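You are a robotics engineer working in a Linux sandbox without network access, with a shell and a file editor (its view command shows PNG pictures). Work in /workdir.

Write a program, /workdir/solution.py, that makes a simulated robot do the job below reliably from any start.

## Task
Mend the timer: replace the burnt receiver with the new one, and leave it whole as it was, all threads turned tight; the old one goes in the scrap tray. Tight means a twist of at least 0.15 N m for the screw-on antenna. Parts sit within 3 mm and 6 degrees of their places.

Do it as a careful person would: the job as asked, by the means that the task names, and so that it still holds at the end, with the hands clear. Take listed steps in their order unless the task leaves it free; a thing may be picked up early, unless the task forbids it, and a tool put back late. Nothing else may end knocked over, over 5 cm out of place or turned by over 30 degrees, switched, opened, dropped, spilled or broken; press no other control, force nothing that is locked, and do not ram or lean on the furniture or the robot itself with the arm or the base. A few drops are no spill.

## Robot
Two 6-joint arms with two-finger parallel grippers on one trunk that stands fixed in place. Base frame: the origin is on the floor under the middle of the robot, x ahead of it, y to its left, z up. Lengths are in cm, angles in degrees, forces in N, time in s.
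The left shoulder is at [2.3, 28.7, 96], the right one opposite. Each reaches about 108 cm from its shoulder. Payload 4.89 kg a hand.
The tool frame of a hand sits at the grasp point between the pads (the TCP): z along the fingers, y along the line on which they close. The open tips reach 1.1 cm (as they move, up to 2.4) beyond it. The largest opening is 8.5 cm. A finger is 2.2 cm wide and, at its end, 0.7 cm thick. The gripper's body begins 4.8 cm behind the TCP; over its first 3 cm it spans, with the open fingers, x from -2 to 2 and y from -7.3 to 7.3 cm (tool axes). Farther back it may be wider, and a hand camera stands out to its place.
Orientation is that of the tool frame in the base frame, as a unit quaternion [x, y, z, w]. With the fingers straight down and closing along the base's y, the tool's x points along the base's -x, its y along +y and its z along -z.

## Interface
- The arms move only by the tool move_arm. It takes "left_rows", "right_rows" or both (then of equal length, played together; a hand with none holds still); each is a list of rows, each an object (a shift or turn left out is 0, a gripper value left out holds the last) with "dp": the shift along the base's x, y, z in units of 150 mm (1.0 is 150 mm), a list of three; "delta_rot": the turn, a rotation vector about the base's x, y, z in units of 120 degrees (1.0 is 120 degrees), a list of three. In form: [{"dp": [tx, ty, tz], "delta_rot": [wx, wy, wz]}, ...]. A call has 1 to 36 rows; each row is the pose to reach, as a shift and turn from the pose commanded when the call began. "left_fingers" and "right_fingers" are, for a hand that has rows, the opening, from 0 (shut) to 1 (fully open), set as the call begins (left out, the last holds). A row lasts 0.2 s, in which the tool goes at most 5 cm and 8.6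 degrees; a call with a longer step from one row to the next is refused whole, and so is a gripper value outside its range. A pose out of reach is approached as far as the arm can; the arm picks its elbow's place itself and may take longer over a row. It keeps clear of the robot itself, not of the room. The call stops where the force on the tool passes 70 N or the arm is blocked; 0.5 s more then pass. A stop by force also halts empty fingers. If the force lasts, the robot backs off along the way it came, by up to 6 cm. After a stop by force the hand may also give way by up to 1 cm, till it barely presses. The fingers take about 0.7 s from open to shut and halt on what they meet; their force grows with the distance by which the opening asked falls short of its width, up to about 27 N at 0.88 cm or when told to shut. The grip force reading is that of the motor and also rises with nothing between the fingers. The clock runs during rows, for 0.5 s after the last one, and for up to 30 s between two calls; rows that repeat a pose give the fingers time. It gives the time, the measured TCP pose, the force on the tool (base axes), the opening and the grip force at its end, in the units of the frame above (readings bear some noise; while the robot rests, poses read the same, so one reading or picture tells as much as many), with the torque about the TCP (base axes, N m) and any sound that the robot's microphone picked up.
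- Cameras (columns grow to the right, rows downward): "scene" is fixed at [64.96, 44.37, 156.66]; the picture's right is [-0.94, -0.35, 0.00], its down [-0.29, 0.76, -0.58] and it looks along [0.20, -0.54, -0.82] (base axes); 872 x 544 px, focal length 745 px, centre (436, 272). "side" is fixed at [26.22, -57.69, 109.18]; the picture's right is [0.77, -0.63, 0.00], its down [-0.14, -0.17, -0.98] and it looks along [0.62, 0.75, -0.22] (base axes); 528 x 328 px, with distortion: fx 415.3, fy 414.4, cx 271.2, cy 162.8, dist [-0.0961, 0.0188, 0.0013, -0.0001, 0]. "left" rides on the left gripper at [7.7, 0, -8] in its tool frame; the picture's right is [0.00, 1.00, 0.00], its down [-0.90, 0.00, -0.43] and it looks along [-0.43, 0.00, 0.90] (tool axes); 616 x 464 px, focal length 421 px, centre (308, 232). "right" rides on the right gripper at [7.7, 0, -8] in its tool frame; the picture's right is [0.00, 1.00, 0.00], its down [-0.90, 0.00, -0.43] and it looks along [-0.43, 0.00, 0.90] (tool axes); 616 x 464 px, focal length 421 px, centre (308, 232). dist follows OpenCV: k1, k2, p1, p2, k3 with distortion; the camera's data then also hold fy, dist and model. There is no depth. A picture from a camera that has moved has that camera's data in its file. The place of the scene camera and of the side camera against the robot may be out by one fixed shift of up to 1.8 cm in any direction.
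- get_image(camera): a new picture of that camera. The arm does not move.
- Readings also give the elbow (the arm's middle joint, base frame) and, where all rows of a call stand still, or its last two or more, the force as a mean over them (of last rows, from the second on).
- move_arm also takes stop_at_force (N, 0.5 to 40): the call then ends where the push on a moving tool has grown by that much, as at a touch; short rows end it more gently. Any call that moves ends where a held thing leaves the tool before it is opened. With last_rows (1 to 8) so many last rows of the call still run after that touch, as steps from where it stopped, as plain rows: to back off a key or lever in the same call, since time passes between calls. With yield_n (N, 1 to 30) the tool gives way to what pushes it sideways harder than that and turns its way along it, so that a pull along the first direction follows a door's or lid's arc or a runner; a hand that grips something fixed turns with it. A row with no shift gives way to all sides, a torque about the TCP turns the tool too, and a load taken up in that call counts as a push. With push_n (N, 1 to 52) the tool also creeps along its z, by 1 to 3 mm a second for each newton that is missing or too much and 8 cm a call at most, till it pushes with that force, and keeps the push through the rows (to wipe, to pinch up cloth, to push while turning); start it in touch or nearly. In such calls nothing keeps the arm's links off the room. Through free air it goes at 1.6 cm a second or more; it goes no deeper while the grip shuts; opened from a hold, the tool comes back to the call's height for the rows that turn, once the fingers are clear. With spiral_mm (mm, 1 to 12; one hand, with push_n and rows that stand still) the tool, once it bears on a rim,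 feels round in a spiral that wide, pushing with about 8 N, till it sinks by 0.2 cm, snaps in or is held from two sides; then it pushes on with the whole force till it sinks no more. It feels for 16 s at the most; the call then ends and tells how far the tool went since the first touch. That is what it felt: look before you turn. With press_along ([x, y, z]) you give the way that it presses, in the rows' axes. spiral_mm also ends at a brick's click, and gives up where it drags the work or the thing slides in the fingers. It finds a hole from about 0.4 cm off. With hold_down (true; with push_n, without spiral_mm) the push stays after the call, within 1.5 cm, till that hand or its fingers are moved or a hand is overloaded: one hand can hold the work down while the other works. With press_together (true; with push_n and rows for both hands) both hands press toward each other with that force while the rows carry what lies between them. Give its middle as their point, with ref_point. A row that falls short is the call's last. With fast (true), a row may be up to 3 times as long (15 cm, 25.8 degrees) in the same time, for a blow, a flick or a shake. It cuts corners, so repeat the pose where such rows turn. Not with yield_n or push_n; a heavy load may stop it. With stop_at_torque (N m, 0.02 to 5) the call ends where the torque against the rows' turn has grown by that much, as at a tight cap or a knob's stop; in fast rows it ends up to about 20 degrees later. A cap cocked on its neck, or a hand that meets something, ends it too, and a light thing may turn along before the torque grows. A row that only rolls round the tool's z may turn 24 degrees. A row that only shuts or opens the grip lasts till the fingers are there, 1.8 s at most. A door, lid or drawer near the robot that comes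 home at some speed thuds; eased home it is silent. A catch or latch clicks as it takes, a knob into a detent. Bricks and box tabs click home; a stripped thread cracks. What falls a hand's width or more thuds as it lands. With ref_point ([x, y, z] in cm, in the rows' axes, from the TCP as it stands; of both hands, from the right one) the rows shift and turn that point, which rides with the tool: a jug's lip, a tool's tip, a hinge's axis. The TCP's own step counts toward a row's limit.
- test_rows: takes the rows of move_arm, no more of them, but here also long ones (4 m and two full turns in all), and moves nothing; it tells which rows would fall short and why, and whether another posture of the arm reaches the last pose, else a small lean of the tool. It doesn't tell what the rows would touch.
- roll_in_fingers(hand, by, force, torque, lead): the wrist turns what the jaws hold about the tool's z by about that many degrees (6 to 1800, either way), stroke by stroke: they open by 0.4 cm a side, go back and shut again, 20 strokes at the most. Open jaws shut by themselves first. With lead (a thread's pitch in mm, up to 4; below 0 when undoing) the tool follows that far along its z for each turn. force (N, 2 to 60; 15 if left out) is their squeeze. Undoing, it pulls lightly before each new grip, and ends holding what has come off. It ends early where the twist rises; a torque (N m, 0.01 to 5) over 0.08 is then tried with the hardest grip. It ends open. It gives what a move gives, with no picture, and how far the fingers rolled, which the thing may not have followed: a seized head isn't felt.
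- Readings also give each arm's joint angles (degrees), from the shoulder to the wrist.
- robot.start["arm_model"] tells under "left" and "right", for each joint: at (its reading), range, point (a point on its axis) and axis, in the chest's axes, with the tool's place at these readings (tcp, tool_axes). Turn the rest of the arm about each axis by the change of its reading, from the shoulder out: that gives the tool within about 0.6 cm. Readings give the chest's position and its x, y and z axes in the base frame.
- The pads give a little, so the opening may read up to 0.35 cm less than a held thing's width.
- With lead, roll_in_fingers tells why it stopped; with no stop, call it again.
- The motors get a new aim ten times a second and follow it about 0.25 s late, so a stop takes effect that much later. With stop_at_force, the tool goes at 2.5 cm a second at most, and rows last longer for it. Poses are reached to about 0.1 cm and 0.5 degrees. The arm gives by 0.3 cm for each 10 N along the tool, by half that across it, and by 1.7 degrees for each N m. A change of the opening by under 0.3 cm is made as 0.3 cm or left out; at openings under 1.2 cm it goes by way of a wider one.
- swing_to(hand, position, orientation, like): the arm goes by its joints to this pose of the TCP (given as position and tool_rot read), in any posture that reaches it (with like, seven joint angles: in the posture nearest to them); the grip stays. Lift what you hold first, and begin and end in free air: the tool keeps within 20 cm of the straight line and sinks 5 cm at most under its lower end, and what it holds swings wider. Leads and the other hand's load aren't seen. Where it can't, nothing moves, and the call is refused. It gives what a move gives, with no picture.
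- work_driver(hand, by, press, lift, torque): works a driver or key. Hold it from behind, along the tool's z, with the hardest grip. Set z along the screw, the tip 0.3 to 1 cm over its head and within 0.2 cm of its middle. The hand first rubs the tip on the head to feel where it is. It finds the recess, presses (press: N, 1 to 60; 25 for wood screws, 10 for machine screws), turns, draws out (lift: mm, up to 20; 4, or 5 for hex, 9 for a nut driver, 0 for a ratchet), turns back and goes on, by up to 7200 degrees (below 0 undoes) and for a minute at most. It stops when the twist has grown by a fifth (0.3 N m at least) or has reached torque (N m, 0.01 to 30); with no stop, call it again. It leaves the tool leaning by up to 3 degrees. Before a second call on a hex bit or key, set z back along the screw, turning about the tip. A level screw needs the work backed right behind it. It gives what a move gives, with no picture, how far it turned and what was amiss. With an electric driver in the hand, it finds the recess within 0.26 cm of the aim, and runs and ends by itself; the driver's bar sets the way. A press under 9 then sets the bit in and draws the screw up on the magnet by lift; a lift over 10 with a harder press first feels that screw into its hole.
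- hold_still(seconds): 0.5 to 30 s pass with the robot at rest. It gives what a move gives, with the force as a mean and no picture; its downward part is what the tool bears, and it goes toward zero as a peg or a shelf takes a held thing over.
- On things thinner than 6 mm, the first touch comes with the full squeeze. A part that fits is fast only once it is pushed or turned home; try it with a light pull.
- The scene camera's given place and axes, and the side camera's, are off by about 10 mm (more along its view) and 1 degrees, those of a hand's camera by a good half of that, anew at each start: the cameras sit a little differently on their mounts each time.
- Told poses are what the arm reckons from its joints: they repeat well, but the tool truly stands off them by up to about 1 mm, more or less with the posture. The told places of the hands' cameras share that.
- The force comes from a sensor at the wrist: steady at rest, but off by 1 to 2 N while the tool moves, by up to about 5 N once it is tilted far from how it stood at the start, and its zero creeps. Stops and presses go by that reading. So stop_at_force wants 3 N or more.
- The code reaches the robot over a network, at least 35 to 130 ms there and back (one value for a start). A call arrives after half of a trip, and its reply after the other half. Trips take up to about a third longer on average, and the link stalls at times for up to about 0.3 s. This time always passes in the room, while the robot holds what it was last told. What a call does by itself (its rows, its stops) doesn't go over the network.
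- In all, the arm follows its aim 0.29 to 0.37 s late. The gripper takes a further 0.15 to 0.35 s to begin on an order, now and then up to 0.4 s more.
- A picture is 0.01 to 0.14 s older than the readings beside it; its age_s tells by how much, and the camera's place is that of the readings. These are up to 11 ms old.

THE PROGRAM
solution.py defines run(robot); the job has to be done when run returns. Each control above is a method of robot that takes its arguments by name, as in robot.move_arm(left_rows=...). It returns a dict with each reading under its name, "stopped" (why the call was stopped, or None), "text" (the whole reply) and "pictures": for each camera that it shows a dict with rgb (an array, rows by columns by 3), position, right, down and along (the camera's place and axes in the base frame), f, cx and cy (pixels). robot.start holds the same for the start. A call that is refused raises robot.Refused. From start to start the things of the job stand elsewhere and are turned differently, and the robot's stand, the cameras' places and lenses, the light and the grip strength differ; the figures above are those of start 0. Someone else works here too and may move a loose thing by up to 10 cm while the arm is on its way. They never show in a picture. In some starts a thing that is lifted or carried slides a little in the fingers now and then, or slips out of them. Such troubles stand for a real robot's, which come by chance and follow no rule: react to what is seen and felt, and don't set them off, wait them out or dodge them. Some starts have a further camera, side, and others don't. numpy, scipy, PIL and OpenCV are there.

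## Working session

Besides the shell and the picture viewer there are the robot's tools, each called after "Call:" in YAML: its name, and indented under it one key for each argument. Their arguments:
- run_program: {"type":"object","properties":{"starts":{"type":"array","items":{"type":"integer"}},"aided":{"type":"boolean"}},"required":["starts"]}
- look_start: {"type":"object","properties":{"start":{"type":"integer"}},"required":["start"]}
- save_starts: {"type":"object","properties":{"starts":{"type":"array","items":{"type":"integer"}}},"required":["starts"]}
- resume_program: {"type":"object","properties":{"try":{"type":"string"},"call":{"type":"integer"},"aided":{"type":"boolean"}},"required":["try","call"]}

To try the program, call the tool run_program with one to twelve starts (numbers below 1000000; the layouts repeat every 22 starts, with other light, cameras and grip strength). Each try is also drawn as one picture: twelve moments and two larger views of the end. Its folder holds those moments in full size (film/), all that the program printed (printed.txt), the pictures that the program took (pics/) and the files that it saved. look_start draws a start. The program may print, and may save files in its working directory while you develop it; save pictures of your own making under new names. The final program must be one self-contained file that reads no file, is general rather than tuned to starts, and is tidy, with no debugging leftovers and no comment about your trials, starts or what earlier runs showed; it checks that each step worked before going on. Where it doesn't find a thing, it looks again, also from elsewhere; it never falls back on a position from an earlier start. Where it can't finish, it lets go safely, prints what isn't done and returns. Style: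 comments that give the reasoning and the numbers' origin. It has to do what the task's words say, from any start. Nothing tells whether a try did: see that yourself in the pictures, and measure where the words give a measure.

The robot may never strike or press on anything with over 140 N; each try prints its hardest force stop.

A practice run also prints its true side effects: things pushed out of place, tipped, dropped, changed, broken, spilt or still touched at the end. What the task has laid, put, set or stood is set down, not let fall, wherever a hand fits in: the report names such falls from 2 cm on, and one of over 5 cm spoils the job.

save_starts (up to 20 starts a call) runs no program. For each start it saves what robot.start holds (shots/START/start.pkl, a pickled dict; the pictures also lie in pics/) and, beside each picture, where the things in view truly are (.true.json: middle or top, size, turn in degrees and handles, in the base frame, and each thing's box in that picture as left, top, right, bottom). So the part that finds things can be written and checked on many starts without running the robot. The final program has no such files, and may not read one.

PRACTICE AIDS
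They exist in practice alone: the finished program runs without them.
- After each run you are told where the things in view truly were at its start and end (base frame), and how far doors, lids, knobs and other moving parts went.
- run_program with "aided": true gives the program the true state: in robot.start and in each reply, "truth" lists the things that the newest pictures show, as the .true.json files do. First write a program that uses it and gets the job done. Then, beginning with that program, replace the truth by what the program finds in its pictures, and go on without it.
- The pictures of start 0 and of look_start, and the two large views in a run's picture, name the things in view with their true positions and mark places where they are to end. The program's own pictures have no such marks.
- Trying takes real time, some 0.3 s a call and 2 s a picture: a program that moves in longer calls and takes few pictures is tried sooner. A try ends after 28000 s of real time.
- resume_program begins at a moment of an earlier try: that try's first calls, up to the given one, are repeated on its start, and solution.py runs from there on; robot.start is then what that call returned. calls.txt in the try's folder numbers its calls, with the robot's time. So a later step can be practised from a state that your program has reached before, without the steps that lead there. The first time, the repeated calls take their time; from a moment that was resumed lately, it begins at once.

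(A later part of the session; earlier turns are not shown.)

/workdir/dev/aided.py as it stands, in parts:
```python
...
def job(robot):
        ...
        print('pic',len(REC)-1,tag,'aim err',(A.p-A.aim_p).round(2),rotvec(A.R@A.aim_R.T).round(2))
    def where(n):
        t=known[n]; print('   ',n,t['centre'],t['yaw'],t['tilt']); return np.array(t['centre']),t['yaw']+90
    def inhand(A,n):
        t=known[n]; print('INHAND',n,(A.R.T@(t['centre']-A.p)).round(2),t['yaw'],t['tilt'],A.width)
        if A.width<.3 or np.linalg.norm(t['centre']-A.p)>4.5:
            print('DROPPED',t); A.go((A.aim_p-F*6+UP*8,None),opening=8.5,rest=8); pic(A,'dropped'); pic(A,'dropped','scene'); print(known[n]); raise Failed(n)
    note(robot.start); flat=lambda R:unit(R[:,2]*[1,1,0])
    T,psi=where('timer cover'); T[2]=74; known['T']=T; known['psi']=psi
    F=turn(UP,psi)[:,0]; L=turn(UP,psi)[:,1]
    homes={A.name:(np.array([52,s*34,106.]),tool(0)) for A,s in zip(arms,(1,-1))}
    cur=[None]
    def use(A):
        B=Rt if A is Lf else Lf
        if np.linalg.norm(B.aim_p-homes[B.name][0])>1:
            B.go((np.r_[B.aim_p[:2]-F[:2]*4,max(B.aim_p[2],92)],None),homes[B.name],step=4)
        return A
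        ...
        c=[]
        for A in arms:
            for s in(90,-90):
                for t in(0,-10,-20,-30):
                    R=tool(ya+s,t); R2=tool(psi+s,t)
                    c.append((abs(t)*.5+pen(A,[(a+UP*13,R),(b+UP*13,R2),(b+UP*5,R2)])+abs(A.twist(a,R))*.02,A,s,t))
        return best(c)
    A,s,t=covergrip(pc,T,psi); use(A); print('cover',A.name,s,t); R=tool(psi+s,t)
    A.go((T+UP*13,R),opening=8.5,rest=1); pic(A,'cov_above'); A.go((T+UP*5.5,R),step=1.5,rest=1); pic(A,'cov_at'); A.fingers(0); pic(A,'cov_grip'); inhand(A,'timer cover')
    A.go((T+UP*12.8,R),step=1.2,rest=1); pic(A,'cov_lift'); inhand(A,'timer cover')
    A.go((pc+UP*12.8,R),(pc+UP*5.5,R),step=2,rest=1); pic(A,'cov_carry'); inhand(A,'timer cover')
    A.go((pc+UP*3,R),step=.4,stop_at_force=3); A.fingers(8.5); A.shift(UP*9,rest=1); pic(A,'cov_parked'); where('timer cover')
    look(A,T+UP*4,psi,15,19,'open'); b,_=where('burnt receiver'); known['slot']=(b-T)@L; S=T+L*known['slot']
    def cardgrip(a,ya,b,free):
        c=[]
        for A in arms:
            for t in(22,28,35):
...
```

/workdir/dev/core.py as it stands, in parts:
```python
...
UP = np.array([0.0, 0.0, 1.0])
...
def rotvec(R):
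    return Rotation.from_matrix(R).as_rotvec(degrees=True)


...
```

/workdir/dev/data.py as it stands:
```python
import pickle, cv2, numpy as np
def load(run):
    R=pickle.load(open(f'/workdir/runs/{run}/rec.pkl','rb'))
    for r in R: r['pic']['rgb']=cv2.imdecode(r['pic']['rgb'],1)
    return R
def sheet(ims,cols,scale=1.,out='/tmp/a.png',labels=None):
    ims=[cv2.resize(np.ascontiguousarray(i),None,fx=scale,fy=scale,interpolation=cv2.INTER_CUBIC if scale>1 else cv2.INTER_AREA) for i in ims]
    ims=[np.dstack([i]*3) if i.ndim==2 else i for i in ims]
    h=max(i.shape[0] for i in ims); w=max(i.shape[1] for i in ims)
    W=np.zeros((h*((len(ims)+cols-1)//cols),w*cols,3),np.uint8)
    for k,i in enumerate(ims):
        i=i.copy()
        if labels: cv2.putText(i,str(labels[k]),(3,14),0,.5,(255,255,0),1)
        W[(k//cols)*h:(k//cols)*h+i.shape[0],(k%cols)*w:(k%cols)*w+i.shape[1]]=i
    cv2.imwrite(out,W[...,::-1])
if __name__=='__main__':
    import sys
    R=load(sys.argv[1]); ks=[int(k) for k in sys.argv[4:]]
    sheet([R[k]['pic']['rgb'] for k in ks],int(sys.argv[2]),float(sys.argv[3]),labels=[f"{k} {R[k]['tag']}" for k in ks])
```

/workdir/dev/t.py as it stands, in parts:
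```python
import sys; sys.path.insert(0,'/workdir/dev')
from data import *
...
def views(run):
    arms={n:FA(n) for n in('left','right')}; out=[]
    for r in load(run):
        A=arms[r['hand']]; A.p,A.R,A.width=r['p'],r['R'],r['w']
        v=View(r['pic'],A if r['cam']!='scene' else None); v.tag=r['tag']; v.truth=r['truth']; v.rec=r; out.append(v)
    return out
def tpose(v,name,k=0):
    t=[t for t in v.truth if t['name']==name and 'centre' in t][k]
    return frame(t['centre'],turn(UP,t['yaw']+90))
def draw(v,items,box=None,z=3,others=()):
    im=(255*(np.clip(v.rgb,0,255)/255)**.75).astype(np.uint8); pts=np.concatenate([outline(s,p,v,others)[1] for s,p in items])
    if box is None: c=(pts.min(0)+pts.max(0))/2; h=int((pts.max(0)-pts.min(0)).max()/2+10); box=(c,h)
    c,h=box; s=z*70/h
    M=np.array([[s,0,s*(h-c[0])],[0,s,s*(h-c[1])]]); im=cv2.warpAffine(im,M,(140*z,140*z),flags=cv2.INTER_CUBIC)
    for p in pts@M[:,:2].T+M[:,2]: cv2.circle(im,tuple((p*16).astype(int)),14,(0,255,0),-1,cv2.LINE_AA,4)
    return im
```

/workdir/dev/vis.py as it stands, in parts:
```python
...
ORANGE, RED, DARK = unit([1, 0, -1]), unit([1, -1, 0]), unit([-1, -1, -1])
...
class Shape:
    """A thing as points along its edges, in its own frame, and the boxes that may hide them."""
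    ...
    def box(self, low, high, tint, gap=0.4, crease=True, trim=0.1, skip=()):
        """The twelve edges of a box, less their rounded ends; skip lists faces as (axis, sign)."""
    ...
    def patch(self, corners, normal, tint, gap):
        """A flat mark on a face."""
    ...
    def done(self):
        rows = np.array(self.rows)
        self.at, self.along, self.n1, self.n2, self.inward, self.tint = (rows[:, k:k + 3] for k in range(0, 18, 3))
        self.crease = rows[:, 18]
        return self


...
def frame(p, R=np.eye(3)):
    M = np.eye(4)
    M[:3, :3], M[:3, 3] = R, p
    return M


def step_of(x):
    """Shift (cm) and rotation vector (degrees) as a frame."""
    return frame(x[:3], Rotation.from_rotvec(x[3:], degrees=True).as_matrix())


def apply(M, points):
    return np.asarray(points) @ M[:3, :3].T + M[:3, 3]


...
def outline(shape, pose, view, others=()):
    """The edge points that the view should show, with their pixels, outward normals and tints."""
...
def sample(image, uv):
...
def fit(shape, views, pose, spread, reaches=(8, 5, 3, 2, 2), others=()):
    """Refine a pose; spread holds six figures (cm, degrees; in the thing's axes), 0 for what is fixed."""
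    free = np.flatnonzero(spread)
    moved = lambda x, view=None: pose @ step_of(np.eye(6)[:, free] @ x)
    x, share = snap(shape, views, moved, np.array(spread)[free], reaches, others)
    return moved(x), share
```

View /tmp/a.png

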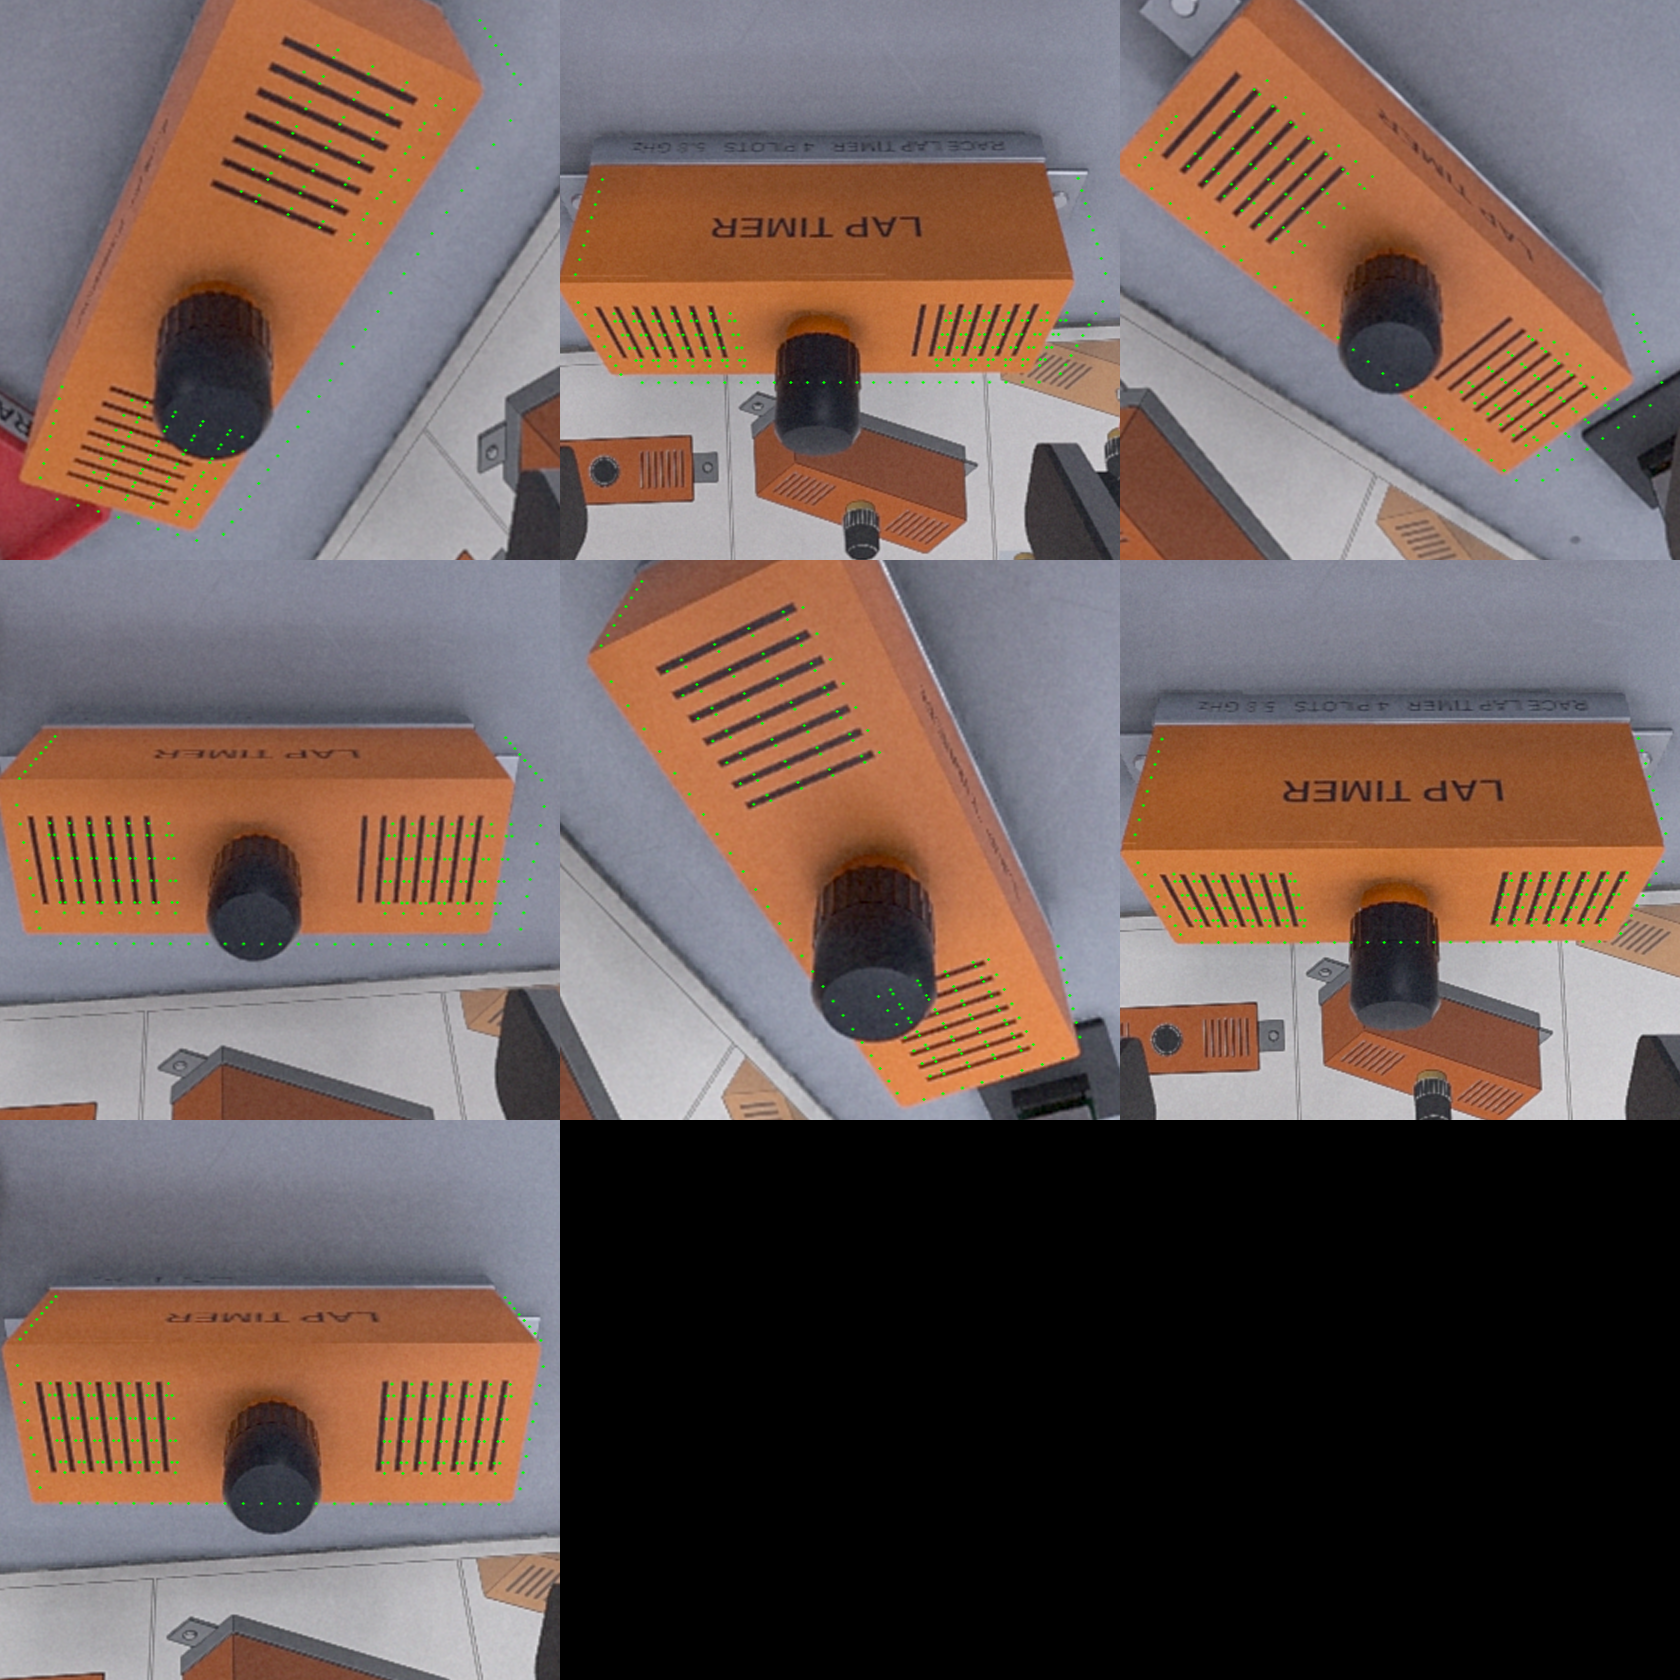

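```bash
cd /workdir; cat > /tmp/x.py <<'E'
import sys; sys.path.insert(0,'/workdir/dev')
from t import *
import time
def cover(l0=3.4,pitch=.6,hl=1.6,hw=.085,W=2.8,L=7.9,box=True):
    s=Shape()
    if box: s.box((-W,-L,-2.6),(W,L,2.6),ORANGE,gap=.6,trim=.3,crease=False,skip=[(2,-1)])
    for sg in(-1,1):
        for k in range(7):
            y=sg*(l0+k*pitch); s.patch([(-hl,y-hw,2.6),(hl,y-hw,2.6),(hl,y+hw,2.6),(-hl,y+hw,2.6)],UP,-ORANGE,.8)
    return s.done()
def slide(shape,view,pose,reach,stride=2):
    keep,uv,normal,tint=outline(shape,pose,view)
    g=np.arange(-reach,reach+1,stride); d=np.stack(np.meshgrid(g,g),-1).reshape(-1,2)
    at=uv[:,None]+d
    step=sample(view.smooth,at-normal[:,None]*1.5)-sample(view.smooth,at+normal[:,None]*1.5)
    score=np.clip((step*tint[:,None]).sum(2)/25,-.3,1).mean(0)
    k=score.argmax(); c=view.camera; depth=apply(np.linalg.inv(c),pose[:3,3])[2]
    return frame(c[:3,:2]@d[k]*depth/view.f)@pose,score[k]
S=cover(); out={}
for run in ['010_start3','010_start2','010_start7','010_start14','010_start15','010_start1','009_start8']:
    V=[v for v in views(run) if v.tag=='calib' and v.arm]; ims=[]; res=[]
    for v in V:
        t0=time.time(); P0=tpose(v,'timer cover'); P,sc=slide(S,v,P0,40)
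        P,sh=fit(S,[v],P,[.5,.5,1,2,2,2],reaches=(4,3,3,2,2,2))
        E=np.linalg.inv(P0)@P
        print(run,v.arm.name,round(sc,2),round(sh,2),E[:3,3],rotvec(E[:3,:3]),round(time.time()-t0,2)); ims.append(draw(v,[(S,P)],z=4)); res.append((v,P,P0))
    out[run]=[(v.arm.name,v.told,v.hand,v.f,P,P0) for v,P,P0 in res]
    if run=='010_start3': sheet(ims[:6],3)
pickle.dump(out,open('/tmp/cal.pkl','wb'))
E
python3 /tmp/x.py
```

```text
010_start3 left 0.58 0.71 [-0.597  0.197 -0.61 ] [-0.346  0.645 -0.108] 0.06
010_start3 left 0.53 0.89 [ 0.341 -0.761 -0.569] [-0.314  0.092 -0.05 ] 0.05
010_start3 left 0.78 0.98 [ 0.598 -0.563 -0.685] [-0.08  -0.152  0.152] 0.05
010_start3 left 0.5 0.5 [-1.041 -0.786 -0.634] [-0.267 -0.063  0.058] 0.05
010_start3 right 0.82 0.9 [ 0.111 -0.111  0.196] [ 0.213 -0.457  0.113] 0.05
010_start3 right 0.79 0.93 [-0.29  -0.236  0.166] [-0.428  0.161 -0.068] 0.06
010_start3 right 0.79 0.95 [-0.205 -0.262  0.252] [-0.318  0.142  0.176] 0.06
010_start2 left 0.62 0.91 [-0.035 -0.063 -0.611] [ 0.207  0.097 -0.147] 0.05
010_start2 left 0.77 0.94 [ 0.111 -0.275 -0.528] [ 0.084  0.46  -0.074] 0.05
010_start2 right 0.72 0.7 [-0.285  0.016  0.137] [-0.296 -0.033 -0.041] 0.05
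010_start2 right 0.58 0.97 [-0.723  0.008  0.034] [0.252 0.637 0.033] 0.05
010_start2 right 0.77 0.75 [-0.421 -0.147  0.195] [ 0.203  0.12  -0.26 ] 0.05
010_start2 right 0.49 0.49 [0.527 0.019 0.342] [ 0.219  0.148 -0.051] 0.05
010_start7 left 0.86 0.9 [ 0.083 -0.306  0.135] [-0.45   0.158  0.064] 0.04
010_start7 left 0.9 0.96 [ 0.194 -0.147  0.273] [-0.314 -0.037  0.047] 0.04
010_start7 left 0.92 0.97 [0.352 0.024 0.114] [ 0.234 -0.218  0.298] 0.04
010_start7 left 0.94 0.93 [ 0.277 -0.157  0.213] [-0.226  0.15   0.212] 0.05
010_start7 right 0.7 0.71 [-0.374  0.012  0.054] [-0.015  0.517  0.301] 0.04
010_start7 right 0.94 0.97 [0.279 0.634 0.213] [0.113 0.206 0.163] 0.05
010_start7 right 0.97 0.97 [ 0.655  0.184 -0.058] [ 0.099 -0.065  0.008] 0.04
010_start7 right 0.9 0.97 [ 0.321  0.596 -0.012] [0.063 0.259 0.122] 0.04
010_start14 right 0.58 0.38 [-0.235 -1.149 -0.973] [ 0.014 -0.148  0.167] 0.05
010_start14 right 0.55 0.58 [ 0.07  -0.123 -0.589] [-0.293  1.885 -0.171] 0.05
010_start14 right 0.67 0.57 [-0.049  0.558 -0.537] [0.009 0.343 0.069] 0.05
010_start14 right 0.57 0.52 [-0.333 -0.116 -0.54 ] [-0.326  0.553  0.112] 0.04
010_start15 left 0.71 0.92 [ 0.388 -0.002 -0.455] [-0.056  0.265 -0.273] 0.03
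010_start15 left 0.81 0.95 [ 0.207  0.212 -0.355] [-0.151  0.448 -0.272] 0.03
010_start15 left 0.77 0.74 [-0.205 -0.489 -0.388] [-0.038  0.404  0.025] 0.03
010_start15 left 0.72 0.92 [-0.019  0.236 -0.396] [-0.091  0.649 -0.084] 0.04
010_start15 right 0.62 0.57 [ 0.21  -0.039 -0.065] [-0.006  1.065 -0.276] 0.04
010_start1 left 0.8 0.9 [ 0.196 -0.485  0.343] [-0.678 -0.346  0.204] 0.03
010_start1 left 0.96 0.96 [0.244 0.11  0.549] [ 0.059 -0.356  0.219] 0.03
010_start1 left 0.97 0.97 [0.338 0.54  0.314] [ 0.76  -0.236  0.377] 0.03
010_start1 left 0.97 0.89 [0.467 0.099 0.356] [0.118 0.013 0.25 ] 0.03
010_start1 right 0.7 0.71 [ 0.141 -0.119 -0.444] [0.145 0.39  0.419] 0.03
010_start1 right 0.53 0.5 [-0.167  0.095 -0.32 ] [-0.221 -0.068  0.172] 0.03
010_start1 right 0.64 0.74 [ 0.333  0.413 -0.516] [-0.136  0.448  0.296] 0.03
010_start1 right 0.48 0.49 [-0.845  0.121 -0.564] [-0.024  0.02   0.256] 0.03
009_start8 left 0.8 0.9 [-0.007  0.093  0.215] [ 0.139 -0.352 -0.854] 0.03
009_start8 left 0.69 0.91 [-0.361 -0.038  0.192] [ 0.89   0.404 -0.494] 0.03
009_start8 left 0.75 0.95 [-0.152 -0.074  0.326] [ 0.483  0.409 -0.849] 0.03
009_start8 right 0.49 0.44 [0.49  1.319 0.535] [-1.108 -0.052 -0.551] 0.03
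009_start8 right 0.41 0.55 [-0.605 -0.493  0.362] [-0.247 -1.178  0.243] 0.03
009_start8 right 0.43 0.58 [-0.352 -0.514  0.628] [ 1.029 -0.717  1.155] 0.03
```

View /tmp/a.png

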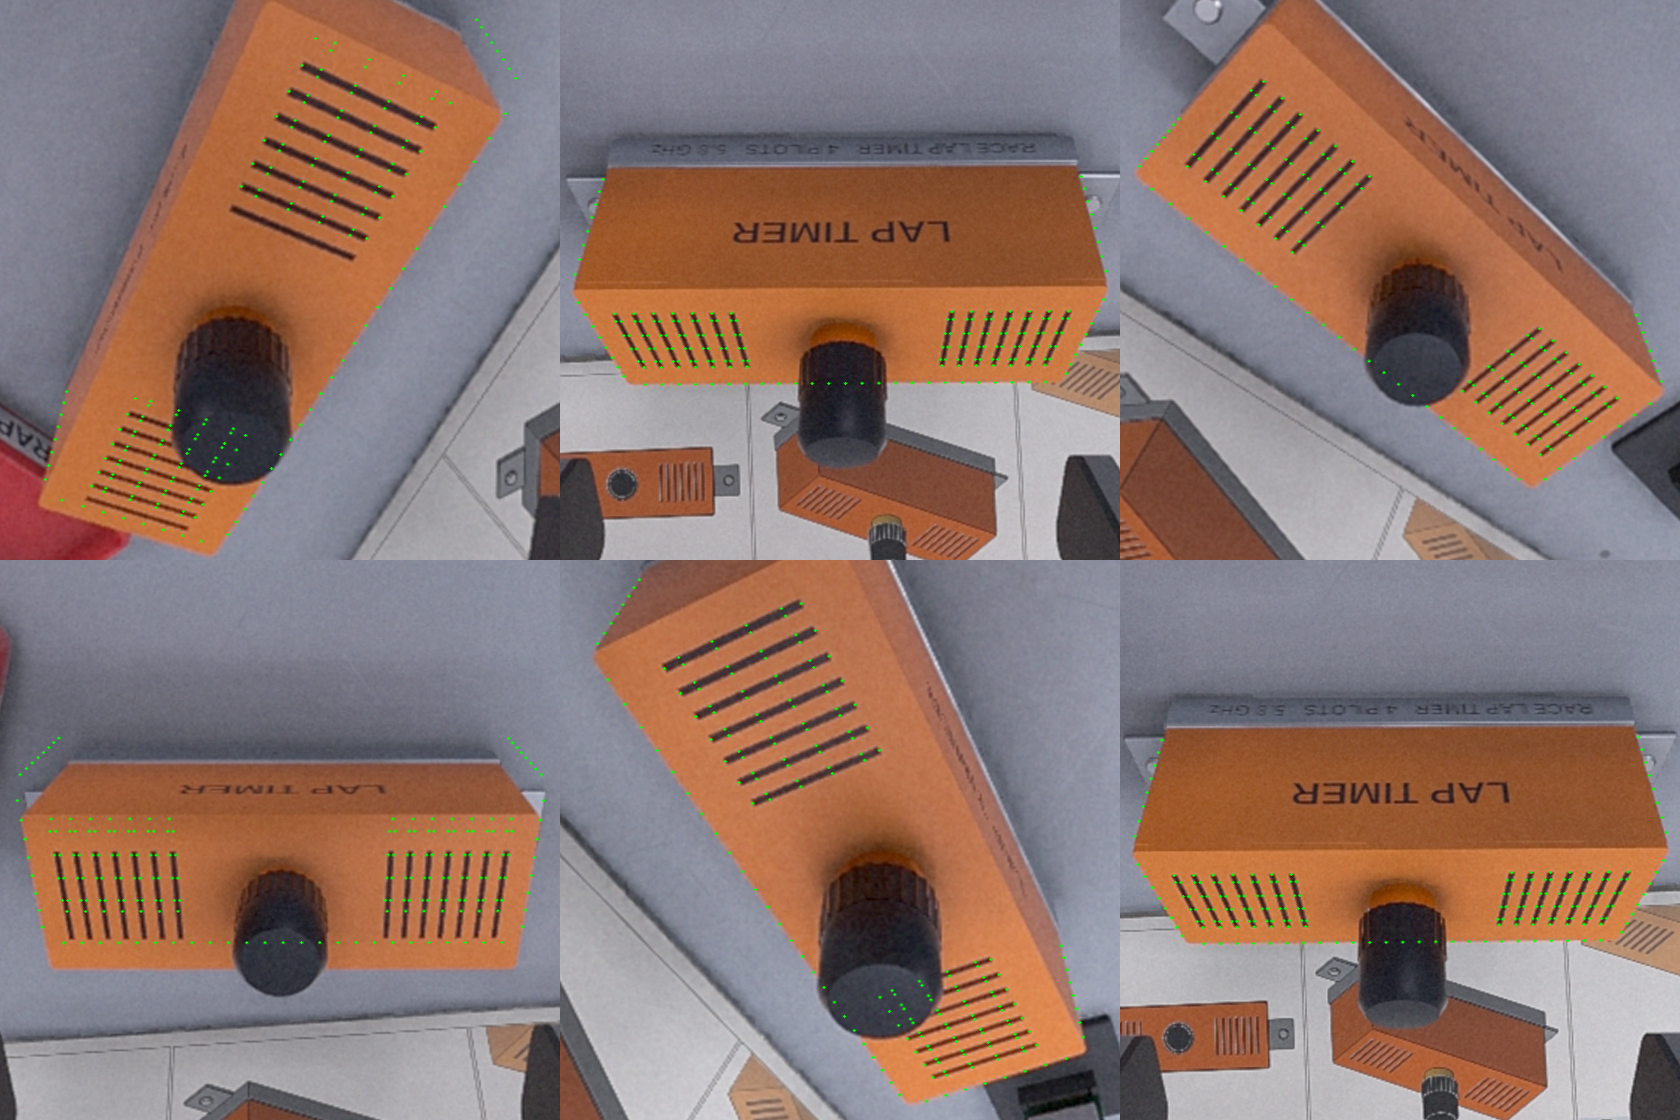

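```bash
cd /workdir; cat > /tmp/x.py <<'E'
import sys; sys.path.insert(0,'/workdir/dev')
from t import *
import time
def cover(l0=3.4,pitch=.6,hl=1.6,hw=.085,W=2.8,L=7.9,box=True,vents=True):
    s=Shape()
    if box: s.box((-W,-L,-2.6),(W,L,2.6),ORANGE,gap=.6,trim=.3,crease=False)
    for sg in(-1,1) if vents else ():
        for k in range(7):
            y=sg*(l0+k*pitch); s.patch([(-hl,y-hw,2.6),(hl,y-hw,2.6),(hl,y+hw,2.6),(-hl,y+hw,2.6)],UP,-ORANGE,.8)
    return s.done()
def slide(shape,view,pose,reach,stride=3):
    keep,uv,normal,tint=outline(shape,pose,view)
    g=np.arange(-reach,reach+1,stride); d=np.stack(np.meshgrid(g,g),-1).reshape(-1,2)
    at=uv[:,None]+d
    step=sample(view.smooth,at-normal[:,None]*6)-sample(view.smooth,at+normal[:,None]*6)
    score=np.clip((step*tint[:,None]).sum(2)/40,-.3,1).mean(0)
    k=cv2.GaussianBlur(score.reshape(len(g),-1),(0,0),1.5).argmax(); c=view.camera; depth=apply(np.linalg.inv(c),pose[:3,3])[2]
    return frame(c[:3,:2]@d[k]*depth/view.f)@pose,score[k]
S=cover(); B=cover(vents=False); out={}
if __name__=='__main__':
  for run in ['010_start3','010_start2','010_start7','010_start14','010_start15','010_start1','009_start8']:
    V=[v for v in views(run) if v.tag in('calib','survey','cov_above') and v.arm]; ims=[]; res=[]
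    for v in V:
        t0=time.time(); P0=tpose(v,'timer cover'); P,sc=slide(B,v,P0,45)
        P,sh0=fit(B,[v],P,[.5,.5,1,2,2,2],reaches=(12,8,5,3))
        P,sh=fit(S,[v],P,[.5,.5,1,4,4,4],reaches=(3,3,2,2,2))
        E=np.linalg.inv(P0)@P
        print(run,v.tag,v.arm.name,round(sc,2),round(sh0,2),round(sh,2),E[:3,3],rotvec(E[:3,:3]),round(time.time()-t0,2)); ims.append(draw(v,[(S,P)],z=4)); res.append((v,P,P0))
    out[run]=[(v.arm.name,v.tag,v.told,v.hand,v.f,P,P0) for v,P,P0 in res]
    if run=='010_start14': sheet(ims[:6],3)
  pickle.dump(out,open('/tmp/cal.pkl','wb'))
E
python3 /tmp/x.py | awk '{print}' | cut -c1-110
```

```text
010_start3 survey left 0.97 0.96 0.88 [ 0.113 -0.887 -0.665] [-0.136 -0.461  0.3  ] 0.03
010_start3 calib left 0.94 0.96 0.92 [-0.56  -0.429 -0.68 ] [-0.32   0.425 -0.013] 0.03
010_start3 calib left 0.91 0.94 0.98 [ 0.407 -0.761 -0.588] [-0.359 -0.203 -0.09 ] 0.03
010_start3 calib left 0.96 0.95 0.98 [ 0.627 -0.555 -0.713] [-0.015 -0.532  0.142] 0.03
010_start3 calib left 0.94 0.94 0.97 [ 0.044 -0.785 -0.65 ] [-0.211 -0.204  0.119] 0.03
010_start3 survey right 0.97 0.96 0.96 [-0.058 -0.259 -0.012] [-0.648 -0.412 -0.029] 0.03
010_start3 calib right 0.96 0.95 0.91 [ 0.105 -0.132  0.215] [ 0.05  -0.525  0.068] 0.03
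010_start3 calib right 0.94 0.94 0.98 [-0.258 -0.237  0.16 ] [-0.433  0.011 -0.08 ] 0.03
010_start3 calib right 0.94 0.94 0.97 [-0.184 -0.263  0.246] [-0.377 -0.292  0.144] 0.03
010_start3 cov_above left 0.92 1.0 1.0 [-0.617  0.047 -0.642] [0.053 0.08  0.084] 0.03
010_start2 survey left 0.98 0.96 0.96 [-0.181 -0.345 -0.745] [0.285 0.206 0.002] 0.03
010_start2 calib left 0.97 0.96 0.92 [-0.04  -0.049 -0.598] [ 0.32   0.123 -0.12 ] 0.03
010_start2 calib left 0.95 0.94 0.98 [ 0.161 -0.275 -0.541] [ 0.079  0.258 -0.052] 0.03
010_start2 survey right 0.97 0.96 0.9 [-0.562  0.143  0.077] [ 0.162  0.28  -0.185] 0.03
010_start2 calib right 0.91 0.95 0.91 [-0.316 -0.608  0.183] [-0.367  0.282 -0.015] 0.03
010_start2 calib right 0.94 0.94 0.98 [-0.697  0.008  0.031] [0.246 0.511 0.017] 0.03
010_start2 calib right 0.94 0.95 0.98 [-0.424  0.467  0.215] [ 0.35   0.167 -0.164] 0.03
010_start2 calib right 0.94 0.94 0.97 [-0.643  0.02   0.313] [ 0.238  0.147 -0.005] 0.03
010_start2 cov_above right 0.88 1.0 1.0 [-0.015  0.481  0.468] [ 0.646 -0.269 -0.125] 0.03
010_start7 survey left 0.98 1.0 0.89 [ 0.539 -0.287  0.019] [-0.229 -0.277  0.34 ] 0.03
010_start7 calib left 0.96 0.95 0.91 [ 0.065 -0.279  0.166] [-0.282  0.333  0.086] 0.03
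010_start7 calib left 0.94 0.94 0.98 [ 0.248 -0.147  0.261] [-0.301 -0.195  0.085] 0.03
010_start7 calib left 0.94 0.95 0.95 [0.358 0.03  0.105] [ 0.31  -0.257  0.322] 0.03
010_start7 calib left 0.94 0.94 0.97 [ 0.317 -0.157  0.2  ] [-0.2   -0.469  0.289] 0.03
010_start7 survey right 0.97 0.97 0.98 [ 0.413  0.722 -0.183] [ 0.035  0.233 -0.167] 0.03
010_start7 calib right 0.94 0.96 0.91 [-0.34   0.611  0.002] [-0.27   0.159  0.135] 0.03
010_start7 calib right 0.95 0.94 0.98 [0.307 0.634 0.206] [0.128 0.134 0.164] 0.03
010_start7 calib right 0.94 0.94 0.98 [ 0.654  0.182 -0.061] [ 0.068 -0.061 -0.058] 0.03
010_start7 calib right 0.94 0.94 0.98 [ 0.338  0.596 -0.018] [0.039 0.011 0.098] 0.03
010_start7 cov_above left 1.0 1.0 1.0 [ 0.002 -0.212  0.184] [0.146 0.05  0.206] 0.03
010_start14 survey right 0.98 0.95 0.95 [ 0.264  0.351 -1.839] [-0.103 -0.198  0.041] 0.03
010_start14 calib right 0.74 0.96 0.92 [ 0.008  0.596 -1.593] [-0.151  0.164  0.248] 0.03
010_start14 calib right 0.69 0.94 0.98 [ 1.154  0.19  -1.248] [-0.008  0.274  0.271] 0.03
010_start14 calib right 0.75 0.95 0.98 [ 0.55  -0.178 -1.681] [0.129 0.142 0.186] 0.03
010_start14 calib right 0.72 0.94 0.98 [ 0.383  0.204 -1.651] [ 0.004 -0.023  0.287] 0.03
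010_start14 cov_above right 0.78 1.0 1.0 [-0.287  0.192 -1.613] [-0.245 -0.062  0.237] 0.03
010_start15 survey left 0.98 0.99 0.95 [ 0.041  0.051 -0.599] [-0.157 -0.317 -0.11 ] 0.03
010_start15 calib left 0.95 0.95 0.93 [ 0.377  0.019 -0.428] [ 0.08   0.29  -0.242] 0.03
010_start15 calib left 0.94 0.94 0.98 [ 0.25   0.212 -0.363] [-0.162  0.248 -0.33 ] 0.03
010_start15 calib left 0.95 0.93 0.96 [-0.145  0.111 -0.471] [-0.275 -0.165 -0.149] 0.03
010_start15 calib left 0.94 0.94 0.97 [ 0.028  0.236 -0.41 ] [-0.14  -0.162 -0.034] 0.03
010_start15 survey right 0.98 0.94 0.96 [ 1.139  0.163 -1.389] [-0.613 -0.874 -0.544] 0.03
010_start15 calib right 0.7 0.94 0.98 [ 1.318  0.278 -0.7  ] [-0.212 -0.743 -0.612] 0.03
010_start15 cov_above left 1.0 1.0 1.0 [ 0.404  0.005 -0.335] [ 0.501  0.247 -0.169] 0.03
010_start1 survey left 0.95 0.97 0.99 [0.847 0.132 0.216] [ 0.246 -0.831  0.315] 0.03
010_start1 calib left 0.92 0.95 0.91 [ 0.177 -0.459  0.374] [-0.527 -0.172  0.249] 0.03
010_start1 calib left 0.92 0.93 0.97 [0.29  0.111 0.539] [ 0.1   -0.509  0.277] 0.03
010_start1 calib left 0.94 0.92 0.96 [0.34  0.533 0.323] [ 0.686 -0.413  0.314] 0.03
010_start1 calib left 0.94 0.93 0.97 [0.511 0.104 0.338] [ 0.298 -0.742  0.379] 0.03
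010_start1 survey right 0.98 0.99 0.97 [ 0.473  0.305 -0.79 ] [-0.086 -0.538  0.349] 0.03
010_start1 calib right 0.93 0.95 0.92 [ 0.207  0.532 -0.562] [ 0.2   -0.147  0.357] 0.03
010_start1 calib right 0.8 0.91 0.97 [ 0.702  0.098 -0.336] [-0.145 -0.21   0.226] 0.03
010_start1 calib right 0.93 0.95 0.98 [ 0.412 -0.211 -0.627] [-0.221 -0.153  0.288] 0.03
010_start1 calib right 0.93 0.94 0.97 [ 0.422  0.132 -0.598] [ 0.035 -0.423  0.422] 0.03
010_start1 cov_above right 0.88 1.0 1.0 [-0.046  0.38  -0.605] [0.106 0.299 0.377] 0.03
009_start8 survey left 0.99 0.99 0.98 [-0.228 -0.278  0.014] [ 0.503 -0.198 -0.854] 0.03
009_start8 calib left 0.96 0.95 0.91 [-0.023  0.119  0.248] [ 0.301 -0.279 -0.824] 0.03
009_start8 calib left 0.94 0.94 0.98 [-0.307 -0.04   0.184] [ 0.914  0.109 -0.478] 0.03
009_start8 calib left 0.94 0.94 0.97 [-0.124 -0.074  0.32 ] [ 0.525 -0.084 -0.798] 0.03
009_start8 survey right 0.98 0.79 0.9 [-0.616 -0.819  1.086] [-0.659 -0.056  0.035] 0.03
009_start8 calib right 0.75 0.71 0.41 [ 0.265 -0.297  0.892] [ 0.073  2.268 -0.059] 0.03
009_start8 calib right 0.61 0.47 0.28 [-0.486 -0.09  -0.259] [ 1.164 -0.144  1.05 ] 0.03
009_start8 calib right 0.77 0.84 0.96 [-0.883 -0.8    1.497] [-0.848 -0.131  0.024] 0.03
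009_start8 cov_above right 0.67 0.76 0.53 [0.502 1.076 1.218] [-0.085 -0.461 -0.299] 0.03
```

```bash
cd /workdir; cat > /tmp/y.py <<'E'
import sys; sys.path.insert(0,'/workdir/dev')
from t import *
D=pickle.load(open('/tmp/cal.pkl','rb'))
NOM=frame([7.7,0,-8],Rotation.from_rotvec([-20.04,-20.0,88.33],degrees=True).as_matrix())
def solve(rows,base,knownz,sr=.25,st=.05):
    P0=rows[0][6]
    def res(x):
        M=step_of(x[:6]); T=P0@step_of(np.r_[x[6:9],0,0,x[9]]); r=[]
        for n,tag,told,hand,f,P,_ in rows:
            C=told if base=='told' else hand@NOM
            E=np.linalg.inv(T)@C@M@np.linalg.inv(told)@P
            r+=list(E[:3,3]/st)+list(rotvec(E[:3,:3])/sr)
        return np.r_[r,x[:3]/.8,x[3:6]/.6,x[8]/(.01 if knownz else 5)]
    s=least_squares(res,np.zeros(10)); r=s.fun[:6*len(rows)].reshape(-1,6)
    return s.x,np.sqrt((r**2).mean(0))*np.r_[[st]*3,[sr]*3]
for run,rows in D.items():
    for arm in('left','right'):
        rr=[r for r in rows if r[0]==arm and r[1]!='survey']
        if len(rr)<3 or (run,arm)==('009_start8','right'): continue
        for base,kz in(('told',0),('hand',0),('told',1)):
            x,r=solve(rr,base,kz); print(run,arm,len(rr),base,kz,'mount',x[:6].round(2),'err',x[6:].round(2),'rms',r.round(2))
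E
python3 /tmp/y.py
```

```text
010_start3 left 5 told 0 mount [ 0.64  0.44 -0.62  0.15  0.2   0.27] err [ 0.08 -0.03  0.05 -0.05] rms [0.01 0.01 0.03 0.11 0.16 0.04]
010_start3 left 5 hand 0 mount [ 0.6   0.44 -0.6   0.16  0.28  0.22] err [0.03 0.06 0.02 0.07] rms [0.01 0.02 0.04 0.1  0.16 0.04]
010_start3 left 5 told 1 mount [ 0.65  0.41 -0.57  0.15  0.2   0.28] err [ 0.09 -0.03  0.   -0.06] rms [0.02 0.01 0.03 0.11 0.16 0.04]
010_start3 right 3 told 0 mount [0.17 0.04 0.17 0.18 0.31 0.27] err [-0.14  0.06  0.07  0.04] rms [0.   0.01 0.01 0.04 0.14 0.01]
010_start3 right 3 hand 0 mount [0.21 0.08 0.11 0.18 0.25 0.33] err [-0.12  0.11  0.13 -0.03] rms [0.   0.01 0.02 0.1  0.1  0.03]
010_start3 right 3 told 1 mount [0.17 0.   0.22 0.18 0.31 0.27] err [-0.13  0.05  0.    0.04] rms [0.01 0.01 0.01 0.05 0.13 0.01]
010_start2 right 5 told 0 mount [ 0.05  0.24  0.52 -0.42 -0.19 -0.08] err [-0.02 -0.02  0.04 -0.1 ] rms [0.01 0.01 0.04 0.12 0.14 0.05]
010_start2 right 5 hand 0 mount [ 0.04  0.26  0.47 -0.38 -0.18 -0.08] err [-0.    0.01  0.05 -0.12] rms [0.01 0.01 0.03 0.11 0.14 0.05]
010_start2 right 5 told 1 mount [ 0.05  0.22  0.55 -0.42 -0.19 -0.08] err [-0.01 -0.01  0.   -0.09] rms [0.01 0.01 0.04 0.12 0.14 0.05]
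010_start7 left 5 told 0 mount [ 0.1  -0.13 -0.04  0.19  0.04  0.28] err [ 0.11 -0.03  0.09  0.  ] rms [0.01 0.01 0.04 0.2  0.17 0.07]
010_start7 left 5 hand 0 mount [ 0.13 -0.15 -0.03  0.19 -0.04  0.32] err [ 0.03  0.07  0.05 -0.08] rms [0.02 0.02 0.05 0.22 0.18 0.07]
010_start7 left 5 told 1 mount [ 0.11 -0.18  0.04  0.19  0.03  0.29] err [ 0.12 -0.03  0.   -0.02] rms [0.01 0.02 0.04 0.2  0.17 0.07]
010_start7 right 4 told 0 mount [-0.55 -0.37 -0.19 -0.12 -0.01 -0.12] err [-0.01  0.05 -0.02  0.17] rms [0.02 0.02 0.04 0.1  0.08 0.08]
010_start7 right 4 hand 0 mount [-0.51 -0.41 -0.16 -0.13 -0.07 -0.05] err [ 0.02  0.11 -0.08  0.11] rms [0.01 0.02 0.03 0.11 0.05 0.13]
010_start7 right 4 told 1 mount [-0.55 -0.36 -0.2  -0.12 -0.01 -0.12] err [-0.01  0.05 -0.    0.17] rms [0.02 0.02 0.04 0.1  0.08 0.08]
010_start14 right 5 told 0 mount [-0.3   0.38 -1.62 -0.19 -0.02  0.02] err [ 0.03 -0.11 -0.01  0.22] rms [0.01 0.01 0.03 0.03 0.11 0.03]
010_start14 right 5 hand 0 mount [-0.36  0.35 -1.39 -0.18  0.08 -0.03] err [ 0.01 -0.11 -0.05  0.37] rms [0.02 0.02 0.04 0.11 0.15 0.04]
010_start14 right 5 told 1 mount [-0.3   0.38 -1.63 -0.19 -0.02  0.02] err [ 0.03 -0.11 -0.    0.22] rms [0.01 0.01 0.03 0.03 0.11 0.03]
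010_start15 left 5 told 0 mount [-0.37  0.18 -0.37 -0.18  0.16  0.15] err [ 0.09 -0.07  0.03 -0.22] rms [0.01 0.02 0.04 0.15 0.17 0.07]
010_start15 left 5 hand 0 mount [-0.4   0.17 -0.35 -0.16  0.15  0.1 ] err [ 0.04  0.    0.01 -0.11] rms [0.01 0.01 0.05 0.14 0.19 0.07]
010_start15 left 5 told 1 mount [-0.37  0.16 -0.34 -0.18  0.15  0.16] err [ 0.09 -0.07  0.   -0.22] rms [0.01 0.02 0.04 0.15 0.17 0.07]
010_start1 left 4 told 0 mount [ 0.02 -0.43 -0.03  0.62 -0.13 -0.02] err [-0.1   0.06  0.    0.24] rms [0.02 0.01 0.02 0.12 0.13 0.06]
010_start1 left 4 hand 0 mount [ 0.09 -0.42 -0.05  0.66 -0.23  0.19] err [-0.02  0.    0.01  0.02] rms [0.01 0.01 0.02 0.1  0.12 0.06]
010_start1 left 4 told 1 mount [ 0.02 -0.43 -0.02  0.62 -0.13 -0.02] err [-0.1   0.06  0.    0.24] rms [0.02 0.01 0.02 0.12 0.13 0.06]
010_start1 right 5 told 0 mount [-0.01  0.06 -0.77  0.24 -0.18  0.24] err [0.04 0.04 0.05 0.04] rms [0.02 0.01 0.02 0.07 0.14 0.06]
010_start1 right 5 hand 0 mount [-0.02  0.06 -0.75  0.25 -0.16  0.22] err [ 0.   -0.03  0.03  0.06] rms [0.01 0.01 0.03 0.14 0.18 0.07]
010_start1 right 5 told 1 mount [-0.01  0.04 -0.73  0.24 -0.17  0.24] err [0.04 0.04 0.   0.05] rms [0.02 0.01 0.02 0.07 0.14 0.06]
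009_start8 left 3 told 0 mount [ 0.04 -0.07  0.43 -0.05 -0.14 -0.73] err [ 0.03 -0.1  -0.1  -0.25] rms [0.   0.01 0.02 0.13 0.14 0.06]
009_start8 left 3 hand 0 mount [ 0.05 -0.09  0.42 -0.06 -0.25 -0.65] err [-0.06 -0.   -0.11 -0.41] rms [0.   0.01 0.01 0.13 0.14 0.05]
009_start8 left 3 told 1 mount [ 0.03 -0.01  0.35 -0.05 -0.14 -0.73] err [ 0.03 -0.11 -0.   -0.25] rms [0.02 0.01 0.02 0.13 0.14 0.06]
```

```bash
cd /workdir
python3 - <<'E'
import sys; sys.path.insert(0,'dev')
from data import *
ims=[];lab=[]
for run in('010_start3','010_start7'):
    R=load(run)
    for r in R:
        if r['tag'] in('holder_near','new_grip','new_lift','new_carry','new_over','new_done'):
            ims.append(r['pic']['rgb'][130:430,208:408]); lab.append(r['tag'])
sheet(ims,6,1.4,labels=lab)
E
```

```text
(no output)
```

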